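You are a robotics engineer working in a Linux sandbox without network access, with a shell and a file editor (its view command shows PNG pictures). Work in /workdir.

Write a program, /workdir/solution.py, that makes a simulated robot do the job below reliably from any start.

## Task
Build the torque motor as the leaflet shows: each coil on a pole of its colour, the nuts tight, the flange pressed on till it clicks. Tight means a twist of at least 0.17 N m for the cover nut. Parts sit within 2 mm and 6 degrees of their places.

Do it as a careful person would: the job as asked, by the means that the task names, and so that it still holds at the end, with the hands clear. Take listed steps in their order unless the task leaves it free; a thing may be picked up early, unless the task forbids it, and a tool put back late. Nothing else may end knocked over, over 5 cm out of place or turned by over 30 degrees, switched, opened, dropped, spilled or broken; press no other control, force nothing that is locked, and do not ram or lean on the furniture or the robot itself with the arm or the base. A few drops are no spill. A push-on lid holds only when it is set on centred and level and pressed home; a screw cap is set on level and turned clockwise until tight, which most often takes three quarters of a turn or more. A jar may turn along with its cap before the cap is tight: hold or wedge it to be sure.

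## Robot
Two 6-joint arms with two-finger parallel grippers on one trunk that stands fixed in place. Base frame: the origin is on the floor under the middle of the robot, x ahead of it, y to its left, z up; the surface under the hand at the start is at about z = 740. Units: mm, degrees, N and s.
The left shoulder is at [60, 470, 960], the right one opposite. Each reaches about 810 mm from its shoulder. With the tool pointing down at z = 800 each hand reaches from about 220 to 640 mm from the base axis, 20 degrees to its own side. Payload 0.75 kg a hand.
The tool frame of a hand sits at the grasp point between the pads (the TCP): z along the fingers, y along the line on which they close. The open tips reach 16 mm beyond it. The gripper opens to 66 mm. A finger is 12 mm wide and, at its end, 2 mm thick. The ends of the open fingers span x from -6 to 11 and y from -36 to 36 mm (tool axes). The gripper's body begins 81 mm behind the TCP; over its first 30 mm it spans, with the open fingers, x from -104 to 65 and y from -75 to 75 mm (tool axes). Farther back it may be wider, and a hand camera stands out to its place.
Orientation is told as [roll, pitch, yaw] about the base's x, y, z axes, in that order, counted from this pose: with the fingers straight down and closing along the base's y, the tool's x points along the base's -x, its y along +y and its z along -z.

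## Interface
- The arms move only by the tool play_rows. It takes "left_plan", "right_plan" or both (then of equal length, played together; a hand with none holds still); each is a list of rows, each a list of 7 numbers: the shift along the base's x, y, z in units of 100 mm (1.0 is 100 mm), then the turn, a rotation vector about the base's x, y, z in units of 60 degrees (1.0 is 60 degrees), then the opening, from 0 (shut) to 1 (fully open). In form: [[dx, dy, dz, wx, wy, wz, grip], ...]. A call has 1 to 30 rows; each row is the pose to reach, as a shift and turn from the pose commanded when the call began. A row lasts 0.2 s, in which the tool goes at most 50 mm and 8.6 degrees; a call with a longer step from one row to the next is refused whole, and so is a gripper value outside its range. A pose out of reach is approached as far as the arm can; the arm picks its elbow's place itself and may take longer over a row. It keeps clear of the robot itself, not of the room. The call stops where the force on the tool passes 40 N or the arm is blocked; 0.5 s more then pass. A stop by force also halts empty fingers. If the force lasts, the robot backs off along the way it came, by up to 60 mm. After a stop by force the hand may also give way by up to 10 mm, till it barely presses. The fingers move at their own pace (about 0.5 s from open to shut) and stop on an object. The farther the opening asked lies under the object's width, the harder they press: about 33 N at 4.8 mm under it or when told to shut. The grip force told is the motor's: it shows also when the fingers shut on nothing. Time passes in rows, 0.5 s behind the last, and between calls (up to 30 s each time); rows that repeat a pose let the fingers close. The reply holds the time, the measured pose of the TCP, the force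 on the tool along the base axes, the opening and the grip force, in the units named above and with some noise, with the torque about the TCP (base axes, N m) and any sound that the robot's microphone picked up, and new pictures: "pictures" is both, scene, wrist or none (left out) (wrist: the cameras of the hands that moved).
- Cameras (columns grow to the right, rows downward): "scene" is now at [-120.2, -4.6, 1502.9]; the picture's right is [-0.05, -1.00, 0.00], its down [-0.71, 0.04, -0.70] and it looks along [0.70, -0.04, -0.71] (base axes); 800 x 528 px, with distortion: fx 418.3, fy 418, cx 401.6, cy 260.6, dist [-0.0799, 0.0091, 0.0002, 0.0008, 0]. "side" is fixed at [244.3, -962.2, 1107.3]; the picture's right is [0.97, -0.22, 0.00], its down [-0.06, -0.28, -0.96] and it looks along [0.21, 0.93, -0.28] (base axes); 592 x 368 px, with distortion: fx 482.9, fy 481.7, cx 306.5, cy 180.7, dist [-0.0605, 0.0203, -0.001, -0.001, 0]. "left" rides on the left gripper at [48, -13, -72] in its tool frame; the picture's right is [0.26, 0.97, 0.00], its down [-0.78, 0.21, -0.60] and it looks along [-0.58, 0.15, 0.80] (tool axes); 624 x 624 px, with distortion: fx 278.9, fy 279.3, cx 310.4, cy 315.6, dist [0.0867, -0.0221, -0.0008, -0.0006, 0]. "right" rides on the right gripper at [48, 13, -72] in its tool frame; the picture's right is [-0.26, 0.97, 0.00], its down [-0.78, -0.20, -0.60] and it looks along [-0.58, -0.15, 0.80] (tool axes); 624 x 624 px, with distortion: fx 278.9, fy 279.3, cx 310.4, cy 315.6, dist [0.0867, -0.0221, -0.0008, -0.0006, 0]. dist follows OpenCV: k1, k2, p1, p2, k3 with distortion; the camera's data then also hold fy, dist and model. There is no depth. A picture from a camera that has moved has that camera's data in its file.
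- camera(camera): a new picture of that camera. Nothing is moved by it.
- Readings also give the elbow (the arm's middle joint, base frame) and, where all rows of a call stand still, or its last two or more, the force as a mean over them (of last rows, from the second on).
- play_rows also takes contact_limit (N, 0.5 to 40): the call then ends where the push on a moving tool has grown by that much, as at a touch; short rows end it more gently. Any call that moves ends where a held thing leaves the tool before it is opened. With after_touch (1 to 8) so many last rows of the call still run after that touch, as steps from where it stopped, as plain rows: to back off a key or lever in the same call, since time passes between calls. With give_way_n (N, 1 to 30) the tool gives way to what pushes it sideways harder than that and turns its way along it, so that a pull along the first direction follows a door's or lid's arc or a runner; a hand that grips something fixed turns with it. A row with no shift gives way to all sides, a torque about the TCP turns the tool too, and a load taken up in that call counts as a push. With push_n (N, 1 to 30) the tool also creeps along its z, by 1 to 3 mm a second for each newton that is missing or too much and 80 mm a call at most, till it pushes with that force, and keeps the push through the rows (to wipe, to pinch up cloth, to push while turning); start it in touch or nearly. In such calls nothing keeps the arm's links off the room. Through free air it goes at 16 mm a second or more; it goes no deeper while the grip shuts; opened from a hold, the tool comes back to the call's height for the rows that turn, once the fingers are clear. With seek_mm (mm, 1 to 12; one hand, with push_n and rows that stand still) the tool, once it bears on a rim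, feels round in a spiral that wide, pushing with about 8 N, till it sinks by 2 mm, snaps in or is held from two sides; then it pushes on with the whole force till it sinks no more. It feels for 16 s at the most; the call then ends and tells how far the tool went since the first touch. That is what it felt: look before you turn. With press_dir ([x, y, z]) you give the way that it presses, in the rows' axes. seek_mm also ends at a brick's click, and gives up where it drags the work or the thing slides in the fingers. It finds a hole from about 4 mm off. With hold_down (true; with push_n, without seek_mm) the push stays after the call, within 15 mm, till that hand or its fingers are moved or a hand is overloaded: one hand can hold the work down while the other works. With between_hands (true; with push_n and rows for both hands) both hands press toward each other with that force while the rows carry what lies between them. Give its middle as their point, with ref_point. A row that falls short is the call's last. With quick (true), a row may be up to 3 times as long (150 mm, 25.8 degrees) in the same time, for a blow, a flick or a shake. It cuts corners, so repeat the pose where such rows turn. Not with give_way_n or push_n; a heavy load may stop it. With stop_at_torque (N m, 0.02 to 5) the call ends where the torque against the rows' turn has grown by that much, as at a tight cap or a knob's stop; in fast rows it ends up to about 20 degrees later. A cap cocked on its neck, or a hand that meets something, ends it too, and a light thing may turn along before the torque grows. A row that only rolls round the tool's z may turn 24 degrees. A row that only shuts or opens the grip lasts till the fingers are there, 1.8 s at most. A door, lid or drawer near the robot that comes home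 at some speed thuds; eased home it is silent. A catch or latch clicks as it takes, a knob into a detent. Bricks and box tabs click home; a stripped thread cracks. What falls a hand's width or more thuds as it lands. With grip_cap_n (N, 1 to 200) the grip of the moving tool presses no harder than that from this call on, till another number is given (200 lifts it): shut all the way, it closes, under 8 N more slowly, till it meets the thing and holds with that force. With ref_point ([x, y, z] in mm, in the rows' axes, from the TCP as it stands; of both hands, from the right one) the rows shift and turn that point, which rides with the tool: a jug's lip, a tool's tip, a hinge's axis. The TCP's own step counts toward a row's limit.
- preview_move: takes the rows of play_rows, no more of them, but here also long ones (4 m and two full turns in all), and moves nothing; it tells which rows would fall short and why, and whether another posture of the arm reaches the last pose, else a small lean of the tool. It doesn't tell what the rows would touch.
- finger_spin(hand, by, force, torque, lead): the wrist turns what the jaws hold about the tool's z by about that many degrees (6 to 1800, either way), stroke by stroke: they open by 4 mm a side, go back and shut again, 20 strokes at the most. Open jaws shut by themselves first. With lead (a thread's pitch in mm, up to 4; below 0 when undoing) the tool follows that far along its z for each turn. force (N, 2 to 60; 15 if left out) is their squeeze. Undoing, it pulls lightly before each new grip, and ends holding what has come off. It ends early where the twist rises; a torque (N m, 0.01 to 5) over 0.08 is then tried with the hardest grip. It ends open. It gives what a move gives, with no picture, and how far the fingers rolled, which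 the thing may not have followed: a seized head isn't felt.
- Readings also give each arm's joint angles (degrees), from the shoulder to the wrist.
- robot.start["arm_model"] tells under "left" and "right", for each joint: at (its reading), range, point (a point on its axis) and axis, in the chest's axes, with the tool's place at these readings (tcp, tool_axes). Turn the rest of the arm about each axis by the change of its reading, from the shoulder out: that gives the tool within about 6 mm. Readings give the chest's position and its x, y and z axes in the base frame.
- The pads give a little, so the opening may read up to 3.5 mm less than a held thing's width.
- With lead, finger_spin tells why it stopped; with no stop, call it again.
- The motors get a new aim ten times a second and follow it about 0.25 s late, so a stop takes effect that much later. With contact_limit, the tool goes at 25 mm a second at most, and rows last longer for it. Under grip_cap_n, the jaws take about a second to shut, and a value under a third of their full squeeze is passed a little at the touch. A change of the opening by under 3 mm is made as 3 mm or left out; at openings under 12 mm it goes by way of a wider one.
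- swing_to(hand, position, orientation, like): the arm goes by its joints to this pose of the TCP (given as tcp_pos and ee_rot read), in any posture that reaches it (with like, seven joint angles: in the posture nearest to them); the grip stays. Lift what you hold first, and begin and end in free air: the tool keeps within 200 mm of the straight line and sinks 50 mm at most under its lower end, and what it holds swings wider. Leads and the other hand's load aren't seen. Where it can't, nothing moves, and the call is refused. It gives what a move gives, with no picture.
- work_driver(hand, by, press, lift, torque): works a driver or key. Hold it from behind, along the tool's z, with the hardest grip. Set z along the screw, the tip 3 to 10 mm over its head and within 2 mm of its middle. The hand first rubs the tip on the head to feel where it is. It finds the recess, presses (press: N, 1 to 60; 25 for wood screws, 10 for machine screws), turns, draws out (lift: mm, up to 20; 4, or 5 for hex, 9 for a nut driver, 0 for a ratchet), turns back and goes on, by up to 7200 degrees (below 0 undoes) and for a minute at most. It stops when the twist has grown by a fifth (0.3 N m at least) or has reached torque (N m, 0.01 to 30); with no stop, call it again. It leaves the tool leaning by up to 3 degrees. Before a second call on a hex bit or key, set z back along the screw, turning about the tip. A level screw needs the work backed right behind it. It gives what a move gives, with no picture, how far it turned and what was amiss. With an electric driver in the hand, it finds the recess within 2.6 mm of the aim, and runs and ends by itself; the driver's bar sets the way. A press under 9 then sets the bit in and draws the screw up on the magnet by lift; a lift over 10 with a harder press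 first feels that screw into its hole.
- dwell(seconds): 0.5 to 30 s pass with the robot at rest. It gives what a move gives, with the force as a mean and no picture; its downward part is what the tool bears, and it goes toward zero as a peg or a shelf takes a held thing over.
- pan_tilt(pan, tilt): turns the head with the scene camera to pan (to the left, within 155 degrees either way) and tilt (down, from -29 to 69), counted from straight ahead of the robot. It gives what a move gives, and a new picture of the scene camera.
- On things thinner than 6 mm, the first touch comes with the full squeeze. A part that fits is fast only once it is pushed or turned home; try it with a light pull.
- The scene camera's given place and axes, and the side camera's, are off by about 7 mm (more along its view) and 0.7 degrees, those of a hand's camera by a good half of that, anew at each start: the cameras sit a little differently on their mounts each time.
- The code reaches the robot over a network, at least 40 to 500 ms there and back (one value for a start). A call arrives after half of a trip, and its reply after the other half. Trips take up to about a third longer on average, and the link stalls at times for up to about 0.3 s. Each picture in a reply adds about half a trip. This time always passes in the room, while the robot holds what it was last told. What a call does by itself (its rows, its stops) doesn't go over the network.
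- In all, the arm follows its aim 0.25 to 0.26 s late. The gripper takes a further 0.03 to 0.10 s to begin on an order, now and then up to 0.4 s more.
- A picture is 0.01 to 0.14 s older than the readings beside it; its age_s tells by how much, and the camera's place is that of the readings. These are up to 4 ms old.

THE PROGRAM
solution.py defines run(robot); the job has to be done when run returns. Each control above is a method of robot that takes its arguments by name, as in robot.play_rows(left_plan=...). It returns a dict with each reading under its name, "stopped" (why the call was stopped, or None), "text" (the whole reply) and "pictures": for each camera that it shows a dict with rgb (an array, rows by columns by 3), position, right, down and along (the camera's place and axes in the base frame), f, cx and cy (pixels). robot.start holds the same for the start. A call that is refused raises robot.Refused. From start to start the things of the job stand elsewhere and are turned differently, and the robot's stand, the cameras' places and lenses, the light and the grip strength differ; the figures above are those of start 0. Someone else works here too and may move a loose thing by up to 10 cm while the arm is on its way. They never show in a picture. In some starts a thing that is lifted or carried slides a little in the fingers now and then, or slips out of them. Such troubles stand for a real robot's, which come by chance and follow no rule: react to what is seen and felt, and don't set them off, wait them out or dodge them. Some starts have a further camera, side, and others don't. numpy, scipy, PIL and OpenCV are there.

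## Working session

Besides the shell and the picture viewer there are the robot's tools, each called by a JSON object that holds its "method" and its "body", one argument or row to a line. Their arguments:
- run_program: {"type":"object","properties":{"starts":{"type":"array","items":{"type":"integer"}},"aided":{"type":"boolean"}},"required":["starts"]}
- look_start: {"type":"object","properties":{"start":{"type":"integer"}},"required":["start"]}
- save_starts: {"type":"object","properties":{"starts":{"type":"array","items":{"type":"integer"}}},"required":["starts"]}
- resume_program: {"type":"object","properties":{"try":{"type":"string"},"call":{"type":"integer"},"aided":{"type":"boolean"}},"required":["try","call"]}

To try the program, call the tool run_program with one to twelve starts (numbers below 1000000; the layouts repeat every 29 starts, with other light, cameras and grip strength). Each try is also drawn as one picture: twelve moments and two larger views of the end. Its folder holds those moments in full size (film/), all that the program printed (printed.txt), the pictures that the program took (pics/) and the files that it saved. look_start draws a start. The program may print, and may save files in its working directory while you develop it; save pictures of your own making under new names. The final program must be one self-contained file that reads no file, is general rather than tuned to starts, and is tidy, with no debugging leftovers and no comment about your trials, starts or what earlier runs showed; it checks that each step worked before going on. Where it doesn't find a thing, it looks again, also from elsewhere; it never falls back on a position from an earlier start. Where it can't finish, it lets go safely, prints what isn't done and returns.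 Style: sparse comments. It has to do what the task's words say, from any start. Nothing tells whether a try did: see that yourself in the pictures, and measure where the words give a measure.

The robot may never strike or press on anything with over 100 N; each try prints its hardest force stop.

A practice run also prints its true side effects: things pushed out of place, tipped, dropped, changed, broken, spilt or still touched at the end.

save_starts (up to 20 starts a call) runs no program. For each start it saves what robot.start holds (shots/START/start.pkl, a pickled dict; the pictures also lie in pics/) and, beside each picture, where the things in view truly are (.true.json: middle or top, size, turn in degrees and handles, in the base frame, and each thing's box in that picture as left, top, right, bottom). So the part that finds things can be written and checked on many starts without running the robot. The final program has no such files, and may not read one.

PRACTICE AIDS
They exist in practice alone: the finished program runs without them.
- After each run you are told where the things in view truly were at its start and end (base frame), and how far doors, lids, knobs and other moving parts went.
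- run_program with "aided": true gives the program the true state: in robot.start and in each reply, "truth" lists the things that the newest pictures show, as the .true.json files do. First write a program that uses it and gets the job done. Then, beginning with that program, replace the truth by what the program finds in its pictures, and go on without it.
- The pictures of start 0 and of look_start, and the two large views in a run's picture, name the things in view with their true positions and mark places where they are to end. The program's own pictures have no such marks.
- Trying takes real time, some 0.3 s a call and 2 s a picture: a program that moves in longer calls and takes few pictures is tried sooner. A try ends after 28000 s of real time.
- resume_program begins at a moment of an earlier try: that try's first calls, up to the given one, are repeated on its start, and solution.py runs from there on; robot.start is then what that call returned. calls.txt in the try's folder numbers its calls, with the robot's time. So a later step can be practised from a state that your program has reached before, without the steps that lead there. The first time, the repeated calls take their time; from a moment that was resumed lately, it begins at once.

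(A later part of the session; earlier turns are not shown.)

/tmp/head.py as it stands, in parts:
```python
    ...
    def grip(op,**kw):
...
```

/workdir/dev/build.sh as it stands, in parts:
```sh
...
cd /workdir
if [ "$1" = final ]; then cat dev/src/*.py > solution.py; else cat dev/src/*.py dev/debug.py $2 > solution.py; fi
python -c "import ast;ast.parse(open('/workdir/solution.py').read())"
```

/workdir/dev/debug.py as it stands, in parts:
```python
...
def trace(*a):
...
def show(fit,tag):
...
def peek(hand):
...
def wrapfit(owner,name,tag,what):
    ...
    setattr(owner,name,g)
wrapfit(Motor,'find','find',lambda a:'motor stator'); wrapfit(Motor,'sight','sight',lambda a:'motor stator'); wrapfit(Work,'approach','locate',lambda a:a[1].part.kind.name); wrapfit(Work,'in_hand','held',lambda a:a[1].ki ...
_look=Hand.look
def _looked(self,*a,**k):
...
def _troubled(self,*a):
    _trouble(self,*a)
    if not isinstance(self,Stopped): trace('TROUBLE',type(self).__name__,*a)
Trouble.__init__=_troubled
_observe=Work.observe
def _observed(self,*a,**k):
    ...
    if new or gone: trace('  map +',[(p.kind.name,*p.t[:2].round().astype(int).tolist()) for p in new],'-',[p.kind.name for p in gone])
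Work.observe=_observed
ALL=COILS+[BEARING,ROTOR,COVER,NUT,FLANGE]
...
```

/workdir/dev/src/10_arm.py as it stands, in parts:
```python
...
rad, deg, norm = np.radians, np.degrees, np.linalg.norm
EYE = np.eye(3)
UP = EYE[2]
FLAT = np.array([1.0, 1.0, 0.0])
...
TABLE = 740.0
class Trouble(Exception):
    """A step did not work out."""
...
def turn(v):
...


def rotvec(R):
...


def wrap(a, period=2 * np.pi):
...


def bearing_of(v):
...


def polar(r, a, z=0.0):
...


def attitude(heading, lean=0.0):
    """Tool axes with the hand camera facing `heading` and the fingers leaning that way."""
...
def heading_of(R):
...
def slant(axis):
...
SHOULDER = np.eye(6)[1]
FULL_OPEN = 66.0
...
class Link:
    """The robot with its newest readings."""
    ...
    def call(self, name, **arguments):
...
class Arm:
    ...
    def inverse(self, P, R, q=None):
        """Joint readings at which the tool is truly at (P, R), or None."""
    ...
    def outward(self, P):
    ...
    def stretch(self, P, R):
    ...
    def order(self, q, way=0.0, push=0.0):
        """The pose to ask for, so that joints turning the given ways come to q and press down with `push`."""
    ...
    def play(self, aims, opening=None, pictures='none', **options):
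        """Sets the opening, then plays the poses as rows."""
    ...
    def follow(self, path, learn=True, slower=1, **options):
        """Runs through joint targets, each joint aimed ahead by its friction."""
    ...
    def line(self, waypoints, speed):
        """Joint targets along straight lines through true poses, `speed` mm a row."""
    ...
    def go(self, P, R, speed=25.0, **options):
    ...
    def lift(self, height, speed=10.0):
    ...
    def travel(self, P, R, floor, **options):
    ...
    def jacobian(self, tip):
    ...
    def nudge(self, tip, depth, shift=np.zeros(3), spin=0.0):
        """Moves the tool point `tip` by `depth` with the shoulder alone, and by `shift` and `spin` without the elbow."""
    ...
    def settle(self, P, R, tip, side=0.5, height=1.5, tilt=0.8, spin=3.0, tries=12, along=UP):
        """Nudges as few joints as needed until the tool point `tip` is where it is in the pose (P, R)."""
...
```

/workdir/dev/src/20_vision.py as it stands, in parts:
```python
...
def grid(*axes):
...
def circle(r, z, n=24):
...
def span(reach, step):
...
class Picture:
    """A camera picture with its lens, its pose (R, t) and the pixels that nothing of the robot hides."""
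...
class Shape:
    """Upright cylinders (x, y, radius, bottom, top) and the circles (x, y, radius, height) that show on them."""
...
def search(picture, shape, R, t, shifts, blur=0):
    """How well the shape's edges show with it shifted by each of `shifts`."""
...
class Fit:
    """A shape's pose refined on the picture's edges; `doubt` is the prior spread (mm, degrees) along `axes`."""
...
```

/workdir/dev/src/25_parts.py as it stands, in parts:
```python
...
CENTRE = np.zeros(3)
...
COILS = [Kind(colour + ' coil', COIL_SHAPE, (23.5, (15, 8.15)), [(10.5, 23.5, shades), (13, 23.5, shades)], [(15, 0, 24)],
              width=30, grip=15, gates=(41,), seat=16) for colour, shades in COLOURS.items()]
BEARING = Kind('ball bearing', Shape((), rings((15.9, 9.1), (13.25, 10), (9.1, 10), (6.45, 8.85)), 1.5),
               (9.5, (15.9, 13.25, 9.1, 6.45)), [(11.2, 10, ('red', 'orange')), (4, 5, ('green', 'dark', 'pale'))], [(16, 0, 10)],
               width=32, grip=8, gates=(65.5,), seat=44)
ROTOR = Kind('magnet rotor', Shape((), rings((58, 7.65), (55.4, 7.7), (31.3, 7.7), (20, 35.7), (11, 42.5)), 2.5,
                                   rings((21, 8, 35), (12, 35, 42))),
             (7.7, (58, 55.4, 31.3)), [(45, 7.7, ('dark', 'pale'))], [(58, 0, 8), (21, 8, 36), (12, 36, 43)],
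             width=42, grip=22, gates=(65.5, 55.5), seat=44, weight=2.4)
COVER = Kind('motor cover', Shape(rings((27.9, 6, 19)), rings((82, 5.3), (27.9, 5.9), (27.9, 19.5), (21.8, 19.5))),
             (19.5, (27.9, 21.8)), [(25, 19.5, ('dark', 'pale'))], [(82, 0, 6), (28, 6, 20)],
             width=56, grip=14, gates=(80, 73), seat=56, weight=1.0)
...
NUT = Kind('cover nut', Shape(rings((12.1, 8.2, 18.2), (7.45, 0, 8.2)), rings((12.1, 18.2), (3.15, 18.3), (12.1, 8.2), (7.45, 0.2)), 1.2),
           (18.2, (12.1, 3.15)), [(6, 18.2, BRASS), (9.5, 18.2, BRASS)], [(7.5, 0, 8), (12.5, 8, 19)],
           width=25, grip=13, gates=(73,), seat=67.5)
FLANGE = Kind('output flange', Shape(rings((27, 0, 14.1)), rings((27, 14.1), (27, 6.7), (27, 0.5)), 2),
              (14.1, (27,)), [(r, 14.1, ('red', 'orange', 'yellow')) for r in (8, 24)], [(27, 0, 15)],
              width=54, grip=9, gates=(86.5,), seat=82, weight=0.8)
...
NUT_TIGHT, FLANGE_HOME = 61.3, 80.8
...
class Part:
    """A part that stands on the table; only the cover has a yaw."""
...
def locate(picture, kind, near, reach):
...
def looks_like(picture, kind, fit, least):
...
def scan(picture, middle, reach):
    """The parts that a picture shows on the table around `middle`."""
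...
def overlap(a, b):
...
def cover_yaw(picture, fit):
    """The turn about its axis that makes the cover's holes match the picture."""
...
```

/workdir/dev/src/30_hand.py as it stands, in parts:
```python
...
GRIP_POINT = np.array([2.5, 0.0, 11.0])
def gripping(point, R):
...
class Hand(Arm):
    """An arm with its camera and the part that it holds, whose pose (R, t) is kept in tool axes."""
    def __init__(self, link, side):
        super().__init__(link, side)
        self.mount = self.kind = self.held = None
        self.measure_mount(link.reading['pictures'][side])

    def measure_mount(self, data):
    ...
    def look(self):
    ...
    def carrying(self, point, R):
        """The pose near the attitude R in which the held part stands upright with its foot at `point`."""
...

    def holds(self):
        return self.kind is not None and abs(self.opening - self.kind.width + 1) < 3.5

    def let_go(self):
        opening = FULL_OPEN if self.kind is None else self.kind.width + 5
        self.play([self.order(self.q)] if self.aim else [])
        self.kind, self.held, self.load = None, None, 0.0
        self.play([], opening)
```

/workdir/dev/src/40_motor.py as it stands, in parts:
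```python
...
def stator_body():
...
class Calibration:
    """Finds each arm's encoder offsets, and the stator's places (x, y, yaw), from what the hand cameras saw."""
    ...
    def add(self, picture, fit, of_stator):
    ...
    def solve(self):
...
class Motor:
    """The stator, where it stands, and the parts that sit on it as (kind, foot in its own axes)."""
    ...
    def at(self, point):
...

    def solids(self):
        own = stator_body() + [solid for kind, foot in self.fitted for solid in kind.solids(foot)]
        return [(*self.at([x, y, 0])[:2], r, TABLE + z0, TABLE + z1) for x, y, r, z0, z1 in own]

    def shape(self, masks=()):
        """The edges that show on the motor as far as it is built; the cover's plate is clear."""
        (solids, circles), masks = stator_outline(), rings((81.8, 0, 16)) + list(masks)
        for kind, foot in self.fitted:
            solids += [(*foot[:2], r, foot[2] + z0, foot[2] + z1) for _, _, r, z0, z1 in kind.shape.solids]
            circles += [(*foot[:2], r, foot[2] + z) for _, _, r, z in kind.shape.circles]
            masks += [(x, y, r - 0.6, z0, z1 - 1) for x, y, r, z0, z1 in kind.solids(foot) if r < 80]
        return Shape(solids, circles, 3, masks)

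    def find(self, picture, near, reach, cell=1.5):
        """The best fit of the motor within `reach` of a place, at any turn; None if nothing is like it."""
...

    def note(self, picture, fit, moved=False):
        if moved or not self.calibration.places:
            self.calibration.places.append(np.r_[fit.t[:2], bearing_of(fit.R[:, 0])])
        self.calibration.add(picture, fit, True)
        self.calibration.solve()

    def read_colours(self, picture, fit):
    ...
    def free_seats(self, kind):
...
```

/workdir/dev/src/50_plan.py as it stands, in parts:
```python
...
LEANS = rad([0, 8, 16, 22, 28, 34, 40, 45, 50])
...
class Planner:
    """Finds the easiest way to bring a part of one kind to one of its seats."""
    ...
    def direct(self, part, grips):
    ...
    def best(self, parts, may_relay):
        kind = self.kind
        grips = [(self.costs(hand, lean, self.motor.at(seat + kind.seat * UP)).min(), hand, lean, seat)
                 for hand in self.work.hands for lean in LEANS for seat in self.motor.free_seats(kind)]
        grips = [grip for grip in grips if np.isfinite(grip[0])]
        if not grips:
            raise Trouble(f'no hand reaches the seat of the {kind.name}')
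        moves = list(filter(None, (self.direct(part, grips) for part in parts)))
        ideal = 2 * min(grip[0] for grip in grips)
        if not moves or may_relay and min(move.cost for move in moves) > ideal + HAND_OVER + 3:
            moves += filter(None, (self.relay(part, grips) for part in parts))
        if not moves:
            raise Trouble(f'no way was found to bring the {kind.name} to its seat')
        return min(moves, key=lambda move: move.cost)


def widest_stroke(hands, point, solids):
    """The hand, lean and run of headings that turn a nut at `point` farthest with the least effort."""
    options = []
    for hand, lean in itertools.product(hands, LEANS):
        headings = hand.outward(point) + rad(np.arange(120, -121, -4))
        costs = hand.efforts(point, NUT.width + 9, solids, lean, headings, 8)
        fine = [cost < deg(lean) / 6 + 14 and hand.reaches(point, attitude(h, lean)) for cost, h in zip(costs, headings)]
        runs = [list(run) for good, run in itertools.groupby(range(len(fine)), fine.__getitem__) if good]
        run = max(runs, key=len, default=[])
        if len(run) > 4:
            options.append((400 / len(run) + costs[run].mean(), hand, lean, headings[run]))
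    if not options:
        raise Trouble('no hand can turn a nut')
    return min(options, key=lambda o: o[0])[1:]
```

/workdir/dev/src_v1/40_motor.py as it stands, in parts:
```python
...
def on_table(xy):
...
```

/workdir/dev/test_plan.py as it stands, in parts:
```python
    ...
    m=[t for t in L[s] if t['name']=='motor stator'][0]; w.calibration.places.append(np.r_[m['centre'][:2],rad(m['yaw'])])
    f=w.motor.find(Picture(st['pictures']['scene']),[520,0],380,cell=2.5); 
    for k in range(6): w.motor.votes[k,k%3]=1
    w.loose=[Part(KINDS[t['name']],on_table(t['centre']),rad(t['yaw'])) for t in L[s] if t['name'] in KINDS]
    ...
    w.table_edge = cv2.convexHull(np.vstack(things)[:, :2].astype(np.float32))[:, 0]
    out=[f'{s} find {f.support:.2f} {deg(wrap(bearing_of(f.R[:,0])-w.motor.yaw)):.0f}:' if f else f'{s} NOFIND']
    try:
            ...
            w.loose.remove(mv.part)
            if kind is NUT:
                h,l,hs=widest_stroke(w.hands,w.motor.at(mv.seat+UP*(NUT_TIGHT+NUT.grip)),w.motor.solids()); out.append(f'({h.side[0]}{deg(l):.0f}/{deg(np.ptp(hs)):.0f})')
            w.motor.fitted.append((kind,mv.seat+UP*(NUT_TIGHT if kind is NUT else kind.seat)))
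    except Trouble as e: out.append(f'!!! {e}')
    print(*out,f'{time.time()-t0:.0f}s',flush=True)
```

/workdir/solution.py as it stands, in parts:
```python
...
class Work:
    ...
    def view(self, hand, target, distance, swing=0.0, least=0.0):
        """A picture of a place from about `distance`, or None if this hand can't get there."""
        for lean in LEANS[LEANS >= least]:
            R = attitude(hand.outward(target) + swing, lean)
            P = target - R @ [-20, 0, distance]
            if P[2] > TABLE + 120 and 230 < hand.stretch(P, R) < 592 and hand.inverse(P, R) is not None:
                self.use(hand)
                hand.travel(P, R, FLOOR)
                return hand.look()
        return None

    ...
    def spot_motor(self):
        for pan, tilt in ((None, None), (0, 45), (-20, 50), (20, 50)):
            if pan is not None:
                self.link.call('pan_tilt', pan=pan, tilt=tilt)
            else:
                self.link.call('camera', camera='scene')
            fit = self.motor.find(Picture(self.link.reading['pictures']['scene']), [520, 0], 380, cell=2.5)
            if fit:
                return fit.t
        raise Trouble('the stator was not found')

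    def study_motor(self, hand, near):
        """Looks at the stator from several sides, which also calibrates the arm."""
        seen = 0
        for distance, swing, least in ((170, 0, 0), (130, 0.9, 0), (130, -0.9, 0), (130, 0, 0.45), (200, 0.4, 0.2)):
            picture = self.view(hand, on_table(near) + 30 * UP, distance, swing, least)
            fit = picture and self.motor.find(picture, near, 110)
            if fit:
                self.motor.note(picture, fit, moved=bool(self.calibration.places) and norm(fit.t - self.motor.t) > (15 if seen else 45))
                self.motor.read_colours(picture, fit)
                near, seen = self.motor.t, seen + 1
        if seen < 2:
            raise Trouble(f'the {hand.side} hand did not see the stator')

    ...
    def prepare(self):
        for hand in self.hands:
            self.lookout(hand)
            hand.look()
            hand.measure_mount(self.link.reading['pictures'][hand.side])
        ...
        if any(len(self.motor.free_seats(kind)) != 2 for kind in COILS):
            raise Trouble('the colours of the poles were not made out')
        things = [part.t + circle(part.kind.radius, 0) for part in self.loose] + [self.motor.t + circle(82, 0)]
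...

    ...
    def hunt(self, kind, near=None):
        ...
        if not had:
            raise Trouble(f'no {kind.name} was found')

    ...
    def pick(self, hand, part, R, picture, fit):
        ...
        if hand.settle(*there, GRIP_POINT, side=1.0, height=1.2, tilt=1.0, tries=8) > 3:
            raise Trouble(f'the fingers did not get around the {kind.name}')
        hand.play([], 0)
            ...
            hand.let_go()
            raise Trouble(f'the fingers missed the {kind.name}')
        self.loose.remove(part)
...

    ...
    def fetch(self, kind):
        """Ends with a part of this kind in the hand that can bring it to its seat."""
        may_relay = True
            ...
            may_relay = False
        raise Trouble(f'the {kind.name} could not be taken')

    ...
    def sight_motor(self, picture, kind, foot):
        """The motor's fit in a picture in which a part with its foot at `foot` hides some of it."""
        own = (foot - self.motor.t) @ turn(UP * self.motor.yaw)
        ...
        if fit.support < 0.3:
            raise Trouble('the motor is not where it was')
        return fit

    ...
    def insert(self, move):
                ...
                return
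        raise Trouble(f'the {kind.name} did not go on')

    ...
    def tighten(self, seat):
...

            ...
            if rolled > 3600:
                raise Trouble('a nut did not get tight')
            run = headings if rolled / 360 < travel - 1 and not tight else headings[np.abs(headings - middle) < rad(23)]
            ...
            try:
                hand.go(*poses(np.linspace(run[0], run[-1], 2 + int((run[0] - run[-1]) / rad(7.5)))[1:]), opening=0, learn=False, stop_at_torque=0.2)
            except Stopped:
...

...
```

```bash
cd /workdir; cat > dev/src/60_work.py <<'E'


# ---------------------------------------------------------------- finding things

FLOOR = TABLE + 135


class Bench:
    """The two hands and what they know of the motor and the loose parts."""

    def __init__(self, robot):
        self.link = Link(robot)
        self.hands = self.link.arms = [Hand(self.link, side) for side in ('left', 'right')]
        self.calibration = Calibration(self.hands)
        self.motor = Motor(self.calibration)
        self.loose, self.table_edge = [], None
        self.busy = None

    def lookout(self, hand, y=470):
        hand.travel(np.array([330, y * np.sign(hand.shoulder[1]), TABLE + 230]), attitude(0, rad(12)), FLOOR, opening=FULL_OPEN)

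    def use(self, hand):
        if self.busy not in (None, hand):
            self.lookout(self.busy)
        self.busy = hand

    def nearest_hand(self, place):
        return min(self.hands, key=lambda hand: norm(hand.shoulder - place))

    def view(self, hand, target, distance, swing=0.0, least=0.0):
        """A picture of a place from about `distance`, or None if this hand can't get there."""
        for lean in LEANS[LEANS >= least]:
            R = attitude(hand.outward(target) + swing, lean)
            P = target - R @ [-20, 0, distance]
            if P[2] > TABLE + 120 and 230 < hand.stretch(P, R) < 585 and hand.inverse(P, R) is not None:
                self.use(hand)
                hand.travel(P, R, FLOOR, opening=FULL_OPEN)
                return hand.look()
        return None

    def observe(self, picture, middle, reach):
        for part in scan(picture, middle, reach):
            known = any(other.kind is part.kind and norm(other.t - part.t) < 14 for other in self.loose)
            near = norm((part.t - self.nearest_hand(part.t).shoulder)[:2]) < 780
            if near and not known and norm(part.t - self.motor.t) > 75 + part.kind.radius:
                self.loose = [other for other in self.loose if not overlap(part, other)] + [part]

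    def spot_motor(self):
        for pan, tilt in ((0, 45), (-20, 50), (20, 50)):
            picture = Picture(self.link.call('pan_tilt', pan=pan, tilt=tilt)['pictures']['scene'])
            fit = self.motor.find(picture, [520, 0], 380, cell=2.5)
            if fit:
                return fit.t
        raise Trouble('the stator was not found')

    def study_motor(self, hand, near):
        """Looks at the stator from several sides, which also calibrates the arm."""
        seen = 0
        for distance, swing, least in ((170, 0, 0), (130, 0.9, 0), (130, -0.9, 0), (130, 0, 0.45), (200, 0.4, 0.2)):
            picture = self.view(hand, on_table(near) + 30 * UP, distance, swing, least)
            fit = picture and self.motor.find(picture, near, 110)
            if fit:
                self.motor.note(picture, fit, 15 if seen else 45)
                self.motor.read_colours(picture, fit)
                near, seen = self.motor.t, seen + 1
        if seen < 2:
            raise Trouble(f'the {hand.side} hand did not see the stator')

    def prepare(self):
        for hand in self.hands:
            self.lookout(hand)
            hand.look()
            hand.measure_mount(self.link.reading['pictures'][hand.side])
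        near = self.spot_motor()
        hands = sorted(self.hands, key=lambda hand: norm(hand.shoulder - near))
        for hand in hands:
            self.study_motor(hand, near)
            near = self.motor.t
        if any(len(self.motor.free_seats(kind)) != 2 for kind in COILS):
            raise Trouble('the colours of the poles were not made out')
        for hand, y in itertools.product(hands[::-1], (60, 260, 470)):
            self.use(hand)
            self.lookout(hand, y)
            self.observe(hand.look(), hand.P + [140, 0, 0], 300)
        things = [part.t + circle(part.kind.radius, 0) for part in self.loose] + [self.motor.t + circle(82, 0)]
        self.table_edge = cv2.convexHull(np.vstack(things)[:, :2].astype(np.float32))[:, 0]

    def of_kind(self, kind):
        return [part for part in self.loose if part.kind is kind]

    def look_for(self, kind, places):
        """Looks at these places in turn until one more part of this kind turns up."""
        had = len(self.of_kind(kind))
        for place, swing in places:
            picture = self.view(self.nearest_hand(place), on_table(place), 220, swing)
            if picture:
                self.observe(picture, place, 250)
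            if len(self.of_kind(kind)) > had:
                return

    def hunt(self, kind):
        places = [on_table(xy) for y in (200, 0, 400, -200, -400, 580) for xy in ((570, y), (380, y))]
        self.look_for(kind, [(place, swing) for swing in (0.0, 0.8) for place in places])
        if not self.of_kind(kind):
            raise Trouble(f'no {kind.name} was found')

    def sight_motor(self, picture, kind, foot):
        """The motor's fit in a picture in which a part with its foot at `foot` hides some of it."""
        own = (foot - self.motor.t) @ turn(UP * self.motor.yaw)
        fit = self.motor.sight(picture, [s for s in kind.solids(own, 1) if s[2] < 80])
        if fit.support < 0.35:
            raise Trouble('the motor is not where it was')
        return fit

    def measure(self, picture, kind, foot):
        """The fit of a part that should sit on the motor with its foot at `foot`; its `off` tells how far it is from there."""
        motor = self.sight_motor(picture, kind, self.motor.at(foot))
        masks = [(x - foot[0], y - foot[1], r, z0 - foot[2], z1 - foot[2]) for x, y, r, z0, z1 in self.motor.shape(but=foot).masks]
        shape = Shape(kind.shape.solids, kind.shape.circles, kind.shape.spacing, kind.shape.masks + masks)
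        t, shifts = motor.t + motor.R @ foot, grid([0], [0], np.arange(-7, 26, 0.5))
        t = t + shifts[search(picture, shape, motor.R, t, shifts).argmax()]
        fit = Fit(picture, shape, motor.R, t, [0.5, 0.5, 2, 1.5, 1.5, 0.01], reaches=(3, 2, 2))
        fit.off, fit.tilt, fit.motor = (fit.t - motor.t) @ motor.R - foot, slant(motor.R.T @ fit.R[:, 2]), motor
        return fit


# ---------------------------------------------------------------- sliding a part on

class Insertion:
    """Slides the held part down onto its seat, as one picture shows the two, feeling for the hole where it stalls."""

    def __init__(self, hand, motor, seat, R):
        self.hand, self.kind, self.axes, self.origin = hand, hand.kind, motor.R, motor.t + motor.R @ (seat * FLAT)
        self.R, self.aside = R, np.zeros(3)
        if self.kind is COVER:
            self.R = turn(UP * wrap(bearing_of(motor.R[:, 0]) - bearing_of((hand.R @ hand.held[0])[:, 0]), rad(120))) @ hand.R

    def place(self):
        return (self.hand.foot() - self.origin) @ self.axes

    def height(self):
        return self.place()[2]

    def pose(self, height):
        return self.hand.carrying(self.origin + self.axes @ (self.aside + UP * height), self.R)

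    def press(self, depth, **move):
        self.hand.nudge(self.hand.held[1], depth, **move)

    def hover(self, gate, shift=CENTRE):
        """Lines the part up so that the shoulder alone takes it through the gate; the other joints then add no error."""
        hand = self.hand
        arc = hand.jacobian(hand.held[1])[:3, 1]
        P, R = self.pose(gate)
        hand.settle(P + shift + 2.5 * arc / arc[2], R, hand.held[1], spin=0.6 if self.kind is COVER else 3, along=arc)

    def feel(self, gate, depth):
        """Drags the part over the rim in a zigzag, outward only, as the arm would press harder on its way in."""
        out = polar(1, self.hand.outward(self.origin))
        self.hover(gate, -2.2 * out)
        self.press(self.height() - gate + 3)
        for k, ahead in enumerate(np.linspace(-2.2, 2.6, 10)):
            if self.height() < gate - 2.5:
                break
            P, R = self.pose(self.height())
            side = (-1) ** k * np.cross(UP, out)
            shift = self.origin + self.axes @ self.aside + ahead * out + 3.2 * side - self.hand.foot()
            spin = rotvec(R @ self.hand.R.T)[2] + rad(1.5) * (1, -1, 0)[k % 3] if self.kind is COVER else 0
            self.press(depth, shift=side * (shift @ side) + out * max(shift @ out, 0), spin=spin)

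    def enter(self, gate):
        if self.height() > gate + 10:
            self.hand.go(*self.pose(gate + 4), speed=6, learn=False)
        self.hover(gate)
        for depth in (4, 7):
            if self.height() > gate - 2.5:
                self.press(self.height() - gate + depth)
        for depth in (4, 7):
            if self.height() > gate - 2.5:
                self.feel(gate, depth)
        return self.height() < gate - 2.5

    def sink(self):
        stalls, out = 0, polar(1, self.hand.outward(self.origin))
        while self.height() > self.kind.seat + 1.2 and stalls < 5:
            before = self.height()
            self.aside = self.place() * FLAT * (0.3 if self.kind is ROTOR else 0.7)
            if before > self.kind.seat + 3:
                self.hand.go(*self.pose(max(before - 7, self.kind.seat + 0.5)), speed=4, learn=False)
            if before - self.height() < 1:
                stalls += 1
                self.press(2 + 2 * stalls, shift=(stalls > 1) * (-1) ** stalls * (2.5 * np.cross(UP, out) + 0.5 * out))
        return self.height() < self.kind.seat + 2.5

    def run(self):
        if all(self.enter(gate) for gate in self.kind.gates) and self.sink():
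            return True
        self.hand.go(*self.pose(self.kind.gates[0] + 9), speed=8, learn=False)
        return False


# ---------------------------------------------------------------- the work

STEPS = [(COILS[0], 2), (COILS[1], 2), (COILS[2], 2), (BEARING, 1), (ROTOR, 1), (COVER, 1), (NUT, 3), (FLANGE, 1)]
NUT_OPENING = NUT.width + 10


class Work(Bench):

    def approach(self, move):
        """Brings the hand over the part and measures it; returns the picture and the fit, or None if it is gone."""
        hand, part, kind = move.hand, move.part, move.part.kind
        self.use(hand)
        hand.travel(*gripping(part.t + UP * (kind.height + 25), move.take), FLOOR, opening=FULL_OPEN)
        picture = hand.look()
        fit = locate(picture, kind, part.t, 16)
        if not looks_like(picture, kind, fit, 0.45) or abs(fit.t[2] - TABLE) > 7:
            self.loose.remove(part)
            self.look_for(kind, [(part.t, 0.0), (part.t, 0.8)])
            return None
        part.t = on_table(fit.t)
        if kind is COVER:
            fit.R = cover_yaw(picture, fit)
            part.yaw = bearing_of(fit.R[:, 0])
        self.observe(picture, part.t, 110)
        return picture, fit

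    def pick(self, move, picture, fit):
        hand, kind = move.hand, move.part.kind
        above, there = (gripping(fit.t + UP * z, move.take) for z in (kind.height + 12, kind.grip))
        hand.go(*above, opening=min(kind.width + 12, FULL_OPEN))
        hand.settle(*above, GRIP_POINT, side=1.5, height=4, tilt=1.5, tries=6)
        hand.go(*there, speed=8)
        if hand.settle(*there, GRIP_POINT, side=1.0, height=1.2, tilt=1.0, tries=8) > 3:
            raise Trouble(f'the fingers did not get around the {kind.name}')
        hand.play([], 0)
        if abs(hand.opening - kind.width + 1) > 3.5:
            raise Trouble(f'the fingers missed the {kind.name}')
        t = (fit.t - hand.P) @ hand.R
        hand.kind, hand.held, hand.load = kind, (hand.R.T @ (fit.R if kind is COVER else EYE), t - [0, t[1], 0]), kind.weight
        hand.origin = move.part.t, move.take
        self.loose.remove(move.part)
        hand.lift(25)
        self.calibration.add(picture, fit, False)
        self.calibration.solve()

    def put_down(self, hand, spot, R):
        hand.travel(*hand.carrying(spot + 18 * UP, R), FLOOR)
        hand.measure_held(hand.look())
        hand.go(*hand.carrying(spot + 6 * UP, R), speed=8)
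        hand.go(*hand.carrying(spot, R), speed=6, learn=False)
        hand.nudge(hand.held[1], 5)
        self.loose.append(Part(hand.kind, on_table(hand.foot()), bearing_of((hand.R @ hand.held[0])[:, 0])))
        hand.let_go()
        hand.lift(35)

    def fetch(self, kind):
        """Ends with a part of this kind in the hand that can bring it to its seat."""
        may_relay = True
        for _ in range(8):
            if not self.of_kind(kind):
                self.hunt(kind)
            move = Planner(self, kind).best(self.of_kind(kind), may_relay)
            seen = self.approach(move)
            if seen is None:
                continue
            better = Planner(self, kind).best([move.part], may_relay)
            if better.hand is not move.hand or abs(slant(-better.take[:, 2]) - slant(-move.take[:, 2])) > 12:
                continue
            self.pick(better, *seen)
            if better.spot is None:
                return better
            self.put_down(better.hand, better.spot, better.give)
            may_relay = False
        raise Trouble(f'the {kind.name} could not be taken')

    def insert(self, move):
        hand, kind = move.hand, move.part.kind

        def sight():
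            picture = hand.look()
            hand.measure_held(picture)
            return self.sight_motor(picture, kind, hand.foot())

        top = max(solid[4] for solid in self.motor.solids()) - TABLE
        hand.travel(*hand.carrying(self.motor.at(move.seat + UP * (top + 16)), move.give), FLOOR)
        insertion = Insertion(hand, sight(), move.seat, move.give)
        hand.go(*insertion.pose(kind.gates[0] + 8), speed=12)
        for _ in range(3):
            if Insertion(hand, sight(), move.seat, move.give).run():
                hand.let_go()
                hand.lift(30)
                return
        raise Trouble(f'the {kind.name} did not go on')

    def fit(self, kind):
        move = self.fetch(kind)
        self.insert(move)
        foot, picture = move.seat + kind.seat * UP, move.hand.look()
        fit = self.measure(picture, kind, foot)
        self.motor.fitted.append((kind, foot))
        self.motor.note(picture, fit.motor, 2.5)

    def tighten(self, foot):
        """Screws the nut down stroke by stroke, the last ones short, since a slipping grip walks off the nut."""
        seat = foot * FLAT
        hand, lean, headings = widest_stroke(self.hands, self.motor.at(seat + UP * (NUT_TIGHT + NUT.grip)),
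                                             self.motor.solids(but=foot))
        middle, half = headings.mean(), np.ptp(headings) / 2
        self.use(hand)
        hand.travel(*gripping(self.motor.at(foot + UP * 40), attitude(middle, lean)), FLOOR, opening=FULL_OPEN)
        point = self.measure(hand.look(), NUT, foot).t + NUT.grip * UP

        def pose(swing):
            return gripping(point, attitude(middle + swing, lean))

        def swing_to(swing, **options):
            now = wrap(heading_of(hand.R) - middle)
            poses = [pose(s) for s in np.linspace(now, swing, 2 + int(abs(swing - now) / rad(7.5)))[1:]]
            hand.follow(hand.line(poses, 25), learn=False, **options)

        hand.go(pose(0)[0] + 15 * UP, pose(0)[1], opening=NUT_OPENING)
        hand.go(*pose(0), speed=8)
        tight, rolled = 0, 0.0
        for stroke in range(90):
            last = foot[2] < NUT_TIGHT + 0.3 + 2 * half / (2 * np.pi)
            reach = min(half, rad(22)) if last else half
            swing_to(reach, opening=NUT_OPENING)
            if stroke % 3 == 0:
                fit = self.measure(hand.look(), NUT, foot)
                point = fit.t + NUT.grip * UP
            hand.settle(*pose(reach), GRIP_POINT, side=1.5, height=2, tilt=2, spin=6, tries=4)
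            start = wrap(heading_of(hand.R) - middle)
            try:
                swing_to(-reach, opening=0, **{'stop_at_torque': 0.22} if last else {})
                felt = -hand.torque @ hand.R[:, 2] > 0.1 + 0.15 * np.cos(lean)
            except Stopped as stop:
                felt = 'torque' in str(stop)
            turned = (start - wrap(heading_of(hand.R) - middle)) / (2 * np.pi)
            rolled += turned
            trace('rolled', round(rolled * 360), (hand.P + hand.R @ GRIP_POINT - point) @ attitude(heading_of(hand.R)), hand.opening, round(-hand.torque @ hand.R[:, 2], 2), round(hand.torque[2], 2), felt, peek(hand))
            drop = min(turned, foot[2] - NUT_TIGHT)
            foot[2] -= drop
            point = point - drop * UP
            tight += felt and last
            if tight >= 3:
                break
        hand.play([], NUT_OPENING)
        hand.lift(30)
        picture = hand.look()
        self.motor.note(picture, self.measure(picture, NUT, foot).motor, 2.5)
        if tight < 3:
            raise Trouble('a nut did not get tight')

    def press_flange(self, foot):
        hand, clicks = self.busy, self.link.clicks
        R = hand.R
        tip = np.array([3, 0, 16.5]) if slant(-R[:, 2]) < 4 else np.array([7.5, 0, 16.5])
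        top = self.measure(hand.look(), FLANGE, foot).t + 14.2 * UP
        hand.go(top + 8 * UP - R @ tip, R, opening=0)
        hand.settle(top + 4 * UP - R @ tip, R, tip, side=1, height=2, tries=6)
        q = hand.inverse(top - R @ tip, R, hand.q)
        for push in (4, 10, 14, 17, 20, 23, 26, 30):
            hand.play([hand.order(q, SHOULDER, push)] * 2)
            trace('press', push, hand.P + hand.R @ tip - top, self.link.reading[hand.side + '_force'], self.link.clicks)
            if self.link.clicks > clicks:
                break
        hand.play([hand.order(q)])
        hand.lift(30)
        hand.play([], FULL_OPEN)
        self.measure(hand.look(), FLANGE, foot)

    def recover(self):
        hand = self.busy
        if hand is not None and hand.holds():
            hand.lift(30)
            self.put_down(hand, *hand.origin)
        elif hand is not None:
            kind, place = hand.kind, hand.P
            hand.let_go()
            hand.lift(40)
            if kind:
                self.look_for(kind, [(place, 0.0), (place, 0.8)])

    def insist(self, step, *arguments):
        for attempt in range(3):
            try:
                return step(*arguments)
            except Trouble:
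                self.recover()
                if attempt == 2:
                    raise

    def build(self):
        if self.table_edge is None:
            self.insist(self.prepare)
        for kind, count in STEPS:
            while sum(k is kind for k, _ in self.motor.fitted) < count:
                self.insist(self.fit, kind)
                if kind in (NUT, FLANGE):
                    self.insist(self.tighten if kind is NUT else self.press_flange, self.motor.fitted[-1][1])
        self.use(None)


def run(robot):
    Work(robot).build()
E
python - <<'E'
def sub(f,a,b,n=1):
    s=open(f).read(); assert s.count(a)>=1,(f,a); open(f,'w').write(s.replace(a,b) if n==0 else s.replace(a,b,n))
H='dev/src/30_hand.py'
sub(H,"self.mount = self.kind = self.held = None","self.mount = self.kind = self.held = self.origin = None")
sub(H,"    def holds(self):",'''    def measure_held(self, picture):
        """Measures how the part sits between the fingers; a tilt of a degree is within what the picture can tell."""
        kind, R, t = self.kind, self.R @ self.held[0], self.foot()
        if not self.holds():
            raise Trouble(f'the {kind.name} is lost')
        shifts = grid(span(9, 1), [0], span(9, 1)) @ self.R.T
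        t = t + shifts[search(picture, kind.shape, R, t, shifts).argmax()]
        fit = Fit(picture, kind.shape, R, t, [1.5, 0.7, 1.5, 1.5, 3, 0.01], axes=self.R, pivot=UP * kind.grip)
        if fit.support < 0.4:
            raise Trouble(f'the {kind.name} does not sit well in the fingers')
        tilt = rotvec(fit.R @ R.T)
        doubt = rad(1.2 if kind.radius < 20 else 0.3)
        self.held = self.R.T @ turn(tilt * max(0, 1 - doubt / (norm(tilt) + 1e-9))) @ R, (fit.t - self.P) @ self.R
        return fit

    def holds(self):''')
sub(H,"opening = FULL_OPEN if self.kind is None else self.kind.width + 5","opening = max(self.opening + 6, 35)")
M='dev/src/40_motor.py'
sub(M,"""    def solids(self):
        own = stator_body() + [solid for kind, foot in self.fitted for solid in kind.solids(foot)]""","""    def solids(self, but=None):
        own = stator_body() + [solid for kind, foot in self.fitted if foot is not but for solid in kind.solids(foot)]""")
sub(M,"""    def shape(self, masks=()):
        \"\"\"The edges that show on the motor as far as it is built; the cover's plate is clear.\"\"\"""","""    def shape(self, masks=(), but=None):
        \"\"\"The edges that show on the motor as far as it is built; the cover's plate is clear and the rotor has play.\"\"\"""")
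sub(M,"""        for kind, foot in self.fitted:
            solids += [(*foot[:2], r, foot[2] + z0, foot[2] + z1) for _, _, r, z0, z1 in kind.shape.solids]
            circles += [(*foot[:2], r, foot[2] + z) for _, _, r, z in kind.shape.circles]
            masks += [(x, y, r - 0.6, z0, z1 - 1) for x, y, r, z0, z1 in kind.solids(foot) if r < 80]""",
"""        for kind, foot in self.fitted:
            if foot is but:
                continue
            masks += [(x, y, r - 0.6, z0, z1 - 1) for x, y, r, z0, z1 in kind.solids(foot) if r < 80]
            if kind not in (ROTOR, FLANGE, NUT):
                solids += [(*foot[:2], r, foot[2] + z0, foot[2] + z1) for _, _, r, z0, z1 in kind.shape.solids]
                circles += [(*foot[:2], r, foot[2] + z) for _, _, r, z in kind.shape.circles]""")
sub(M,"""    def note(self, picture, fit, moved=False):
        if moved or not self.calibration.places:""","""    def note(self, picture, fit, leeway):
        \"\"\"Learns from a fit; if it is off by more than `leeway`, the motor has moved.\"\"\"
        if not self.calibration.places or norm((fit.t - self.t)[:2]) + 60 * abs(wrap(bearing_of(fit.R[:, 0]) - self.yaw)) > leeway:""")
L='dev/src/50_plan.py'
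sub(L,"        moves = list(filter(None, (self.direct(part, grips) for part in parts)))","""        if kind is NUT:
            farthest = max((grip[3] for grip in grips), key=lambda seat: min(g[0] for g in grips if g[3] is seat))
            grips = [grip for grip in grips if grip[3] is farthest]
        moves = list(filter(None, (self.direct(part, grips) for part in parts)))""")
sub(L,"NUT.width + 9","NUT.width + 10")
T='dev/test_plan.py'
sub(T,"    f=w.motor.find(Picture(st['pictures']['scene']),[520,0],380,cell=2.5); \n","")
sub(T,"""out=[f'{s} find {f.support:.2f} {deg(wrap(bearing_of(f.R[:,0])-w.motor.yaw)):.0f}:' if f else f'{s} NOFIND']""","out=[f'{s}:']")
sub(T,"""{slant(-mv.take[:,2]):.0f}\"""","""{slant(-mv.take[:,2]):.0f}\"+(f'[{mv.cost:.0f}]' if mv.cost>34 else '')""")
D='dev/debug.py'
sub(D,"wrapfit(Work,'in_hand','held',lambda a:a[1].kind.name)","wrapfit(Hand,'measure_held','held',lambda a:a[0].kind.name)")
sub(D,"_look=Hand.look","""_measure=Bench.measure
def _measured(self,p,kind,foot):
    f=_measure(self,p,kind,foot); show(f,'measure '+kind.name); trace('measured',kind.name,round(foot[2],1),f.off,f'tilt {f.tilt:.1f} sup {f.support:.2f}/{f.count}'); return f
Bench.measure=_measured
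def wrapins(name):
    f=getattr(Insertion,name)
    def g(self,*a,**k):
        r=f(self,*a,**k); trace('   ',name,*[round(x,1) for x in a[:1]],self.place(),r if r is not None else ''); return r
    setattr(Insertion,name,g)
for _n in('hover','press','feel','enter','sink'): wrapins(_n)
_ws=widest_stroke
def widest_stroke(*a):
    r=_ws(*a); trace('stroke',r[0].side,round(deg(r[1])),deg(r[2][[0,-1]])); return r
_look=Hand.look""")
sub(D,"_observe=Work.observe","_observe=Bench.observe"); sub(D,"Work.observe=_observed","Bench.observe=_observed")
sub(D,"    if not isinstance(self,Stopped): trace","    if not isinstance(self,Stopped) and LINK[0]: trace")
E
(python dev/test_plan.py $(seq 0 2 28) > /tmp/p1.txt &  python dev/test_plan.py $(seq 1 2 27) > /tmp/p2.txt; wait); sort -n /tmp/p1.txt /tmp/p2.txt
```

```text
0: coR0 coL22 coR0 coR34 coR16 coL40 beL34 roR8 coR8 nuR22 (r22/144) nuL16 (r8/176) nuR22 (r0/240) !!! no way was found to bring the output flange to its seat 6s
1: coL0> coR0 coL8> coR22 coR0 coR16 coR34 coR34 beL40> beR8 roR28 coR16 nuR22 (r28/120) nuR40 (r22/128) nuL0> nuR0 (r0/240) flL22> flR8 9s
2: coL0 coL8 coL0 coL16 coL0 coL8 beL16 roL34 coR0> coL16 nuL8 (l16/136) nuL8 (l0/160) nuL22 (l0/168) flL0 7s
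3: coL0 coL22 coL0 coL16 coL8 coL16 beL0 roR0[48]> roL40 coR0> coL28 nuL16 (l22/120) nuL8 (l8/160) nuL0 (l0/172) flL8 8s
4: coR16 coL28 coL22 coL16> coR16 coR0 coL34 beL34 roR8 coR8 nuR22 (r28/128) nuL16 (r16/168) nuL0> nuR0 (r0/240) flL45 7s
5: coL22 coR28 coR16 coL0> coR16 coL28 coL34 beL28 roR28 coR16 nuR28 (r45/112) nuL16 (l16/124) nuL40 (r0/240) flL34 6s
6: coR16 coR34 coR8 coL0[48]> coR34[34] coR28 coL0[35]> coR28 beR45 roR34 coR22 nuR40 (r45/72) nuR22 (r28/128) nuR8 (r0/240) flL50[41]> flR22 5s
7: coL8 coL8 coL0 coL8 coL0 coL16 beR16> beL0 roR0> roL8 coR0> coL0 nuL22 (l8/140) nuL34 (l0/156) nuR34> nuL0 (l0/168) flL8 12s
8: coL16 coL34> coR0 coL16 coR34 coL28 coL28 beL28 roR8 coR8 nuR22 (r28/128) nuL8 (r16/160) nuR0 (r0/240) flL28 7s
9: coR45 coL22[36]> coR28 coR8 coL0> coR22 coL8> coR0 coL8[38]> coR22 beL0> beR16 roR28 coR16 nuR34 (r45/96) nuR16 (r16/152) nuR34 (r0/240) flL22> flR16 7s
10: coL0> coR0 coL8> coR8 coL0> coR0 coR34 coR16 coL28> coR0 beL0> beR0 roR0 coR0 nuR16 (r16/144) nuR22 (r0/240) nuL28 (r0/240) flL16> flR0 12s
11: coR16 coL40 coR34 coL28[41]> coR34 coR16 coL40 beL40 roR40 coR28 nuR45 (r50/72) nuL28 (l22/104) nuR8 (r8/200) flL40 5s
12: coL16 coL28 coL8 coL34 coL16 coL28 beL28 roR45[34] coR28 nuL22 (l28/108) nuR22 (r28/128) nuL8 (l0/160) flL22 5s
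13: coL0 coL8 coL0 coL8 coL0 coL22 beL8 roL40 coR34> coL16 nuL0 (l0/164) nuL0 (l0/176) nuL22 (l0/176) flL0 9s
14: coL28 coL28 coL16 coL50[35] coL16 coR45[57] beL28 roR45[45] coR40 nuR34 (r45/96) nuL22 (l28/116) nuL22 (r22/128) flL28 5s
15: coR22 coR40[39] coR28 coL45 coL45 coL28[49]> coR28 beL0> beR34 roR45[40] coR34 nuL50 (l50/32) nuR34 (r40/112) nuR16 (r28/128) flL0[35]> flR34 5s
16: coL16 coR28 coL8 coL8> coR0 coL22 coL22 beL40 roR0 coR0 nuR16 (r28/128) nuL16 (r0/240) nuL45 (r0/240) flL34 8s
17: coR0 coR34 coL0> coR0 coL8> coR0 coR8 coR28 beR16 roR0 coR0 nuR8 (r0/240) nuR22 (r0/240) nuR40> nuR0 (r0/240) flR16 9s
18: coL0 coL16 coL0 coL8 coL0 coL16 beL0 roL40 coR0> coL8 nuL16 (l16/124) nuL16 (l16/136) nuL0 (l0/172) flL8 6s
19: coR40 coL34> coR0 coR16 coR16 coL8> coR0 coL8> coR0 beL22> beR0 roR0 coR0 nuR8 (r0/240) nuR16 (r0/240) nuR22 (r0/240) flL8> flR0 12s
20: coL8 coR16 coL8 coL40[36] coL16 coL22 beL16 roR40 coR28 nuL28 (l40/100) nuR8 (r8/208) nuL0 (l0/164) flL16 6s
21: coL16 coL34 coL8 coL28 coL16 coL22 beL34 roR0[61]> roL45[48] coR50 nuL34 (l45/88) nuL22 (r34/112) nuL0 (l0/168) flL22 6s
22: coL0> coR22 !!! no way was found to bring the red coil to its seat 2s
23: coL8 coL34 coL16 coL50[40]> coR22 coR8 coL16 beL28 roR16 coR16 nuL22 (l28/104) nuR0 (r0/240) nuR40 (r0/240) flL22 8s
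24: coR34 coL28> coR0 coR0 coR0 coR8 coR16 beL45> beR0 roR0 coR0 nuR0 (r0/240) nuR28 (r0/240) nuL0> nuR0 (r0/240) flL16> flR0 8s
25: coL34 !!! no way was found to bring the red coil to its seat 1s
26: coR8 coR34 coR34 coR45> coR0 coR0 coL0> coR16 beL0> beR0 roR0 coR16 nuR16 (r16/144) nuR28 (r0/240) nuR34 (r0/240) flL22> flR0 9s
27: coL16 coR16 coL8 coL34 coL22 coL28 beL22 roR40 coR28 nuL40 (l45/88) nuL34 (r8/224) nuR45 (l0/164) flL28 6s
28: coR16 coL16 coL8 coL22 coL16 coL22 beL16 roR40 coR22 nuL34 (l34/96) nuR0 (r0/240) !!! no way was found to bring the cover nut to its seat 5s
```

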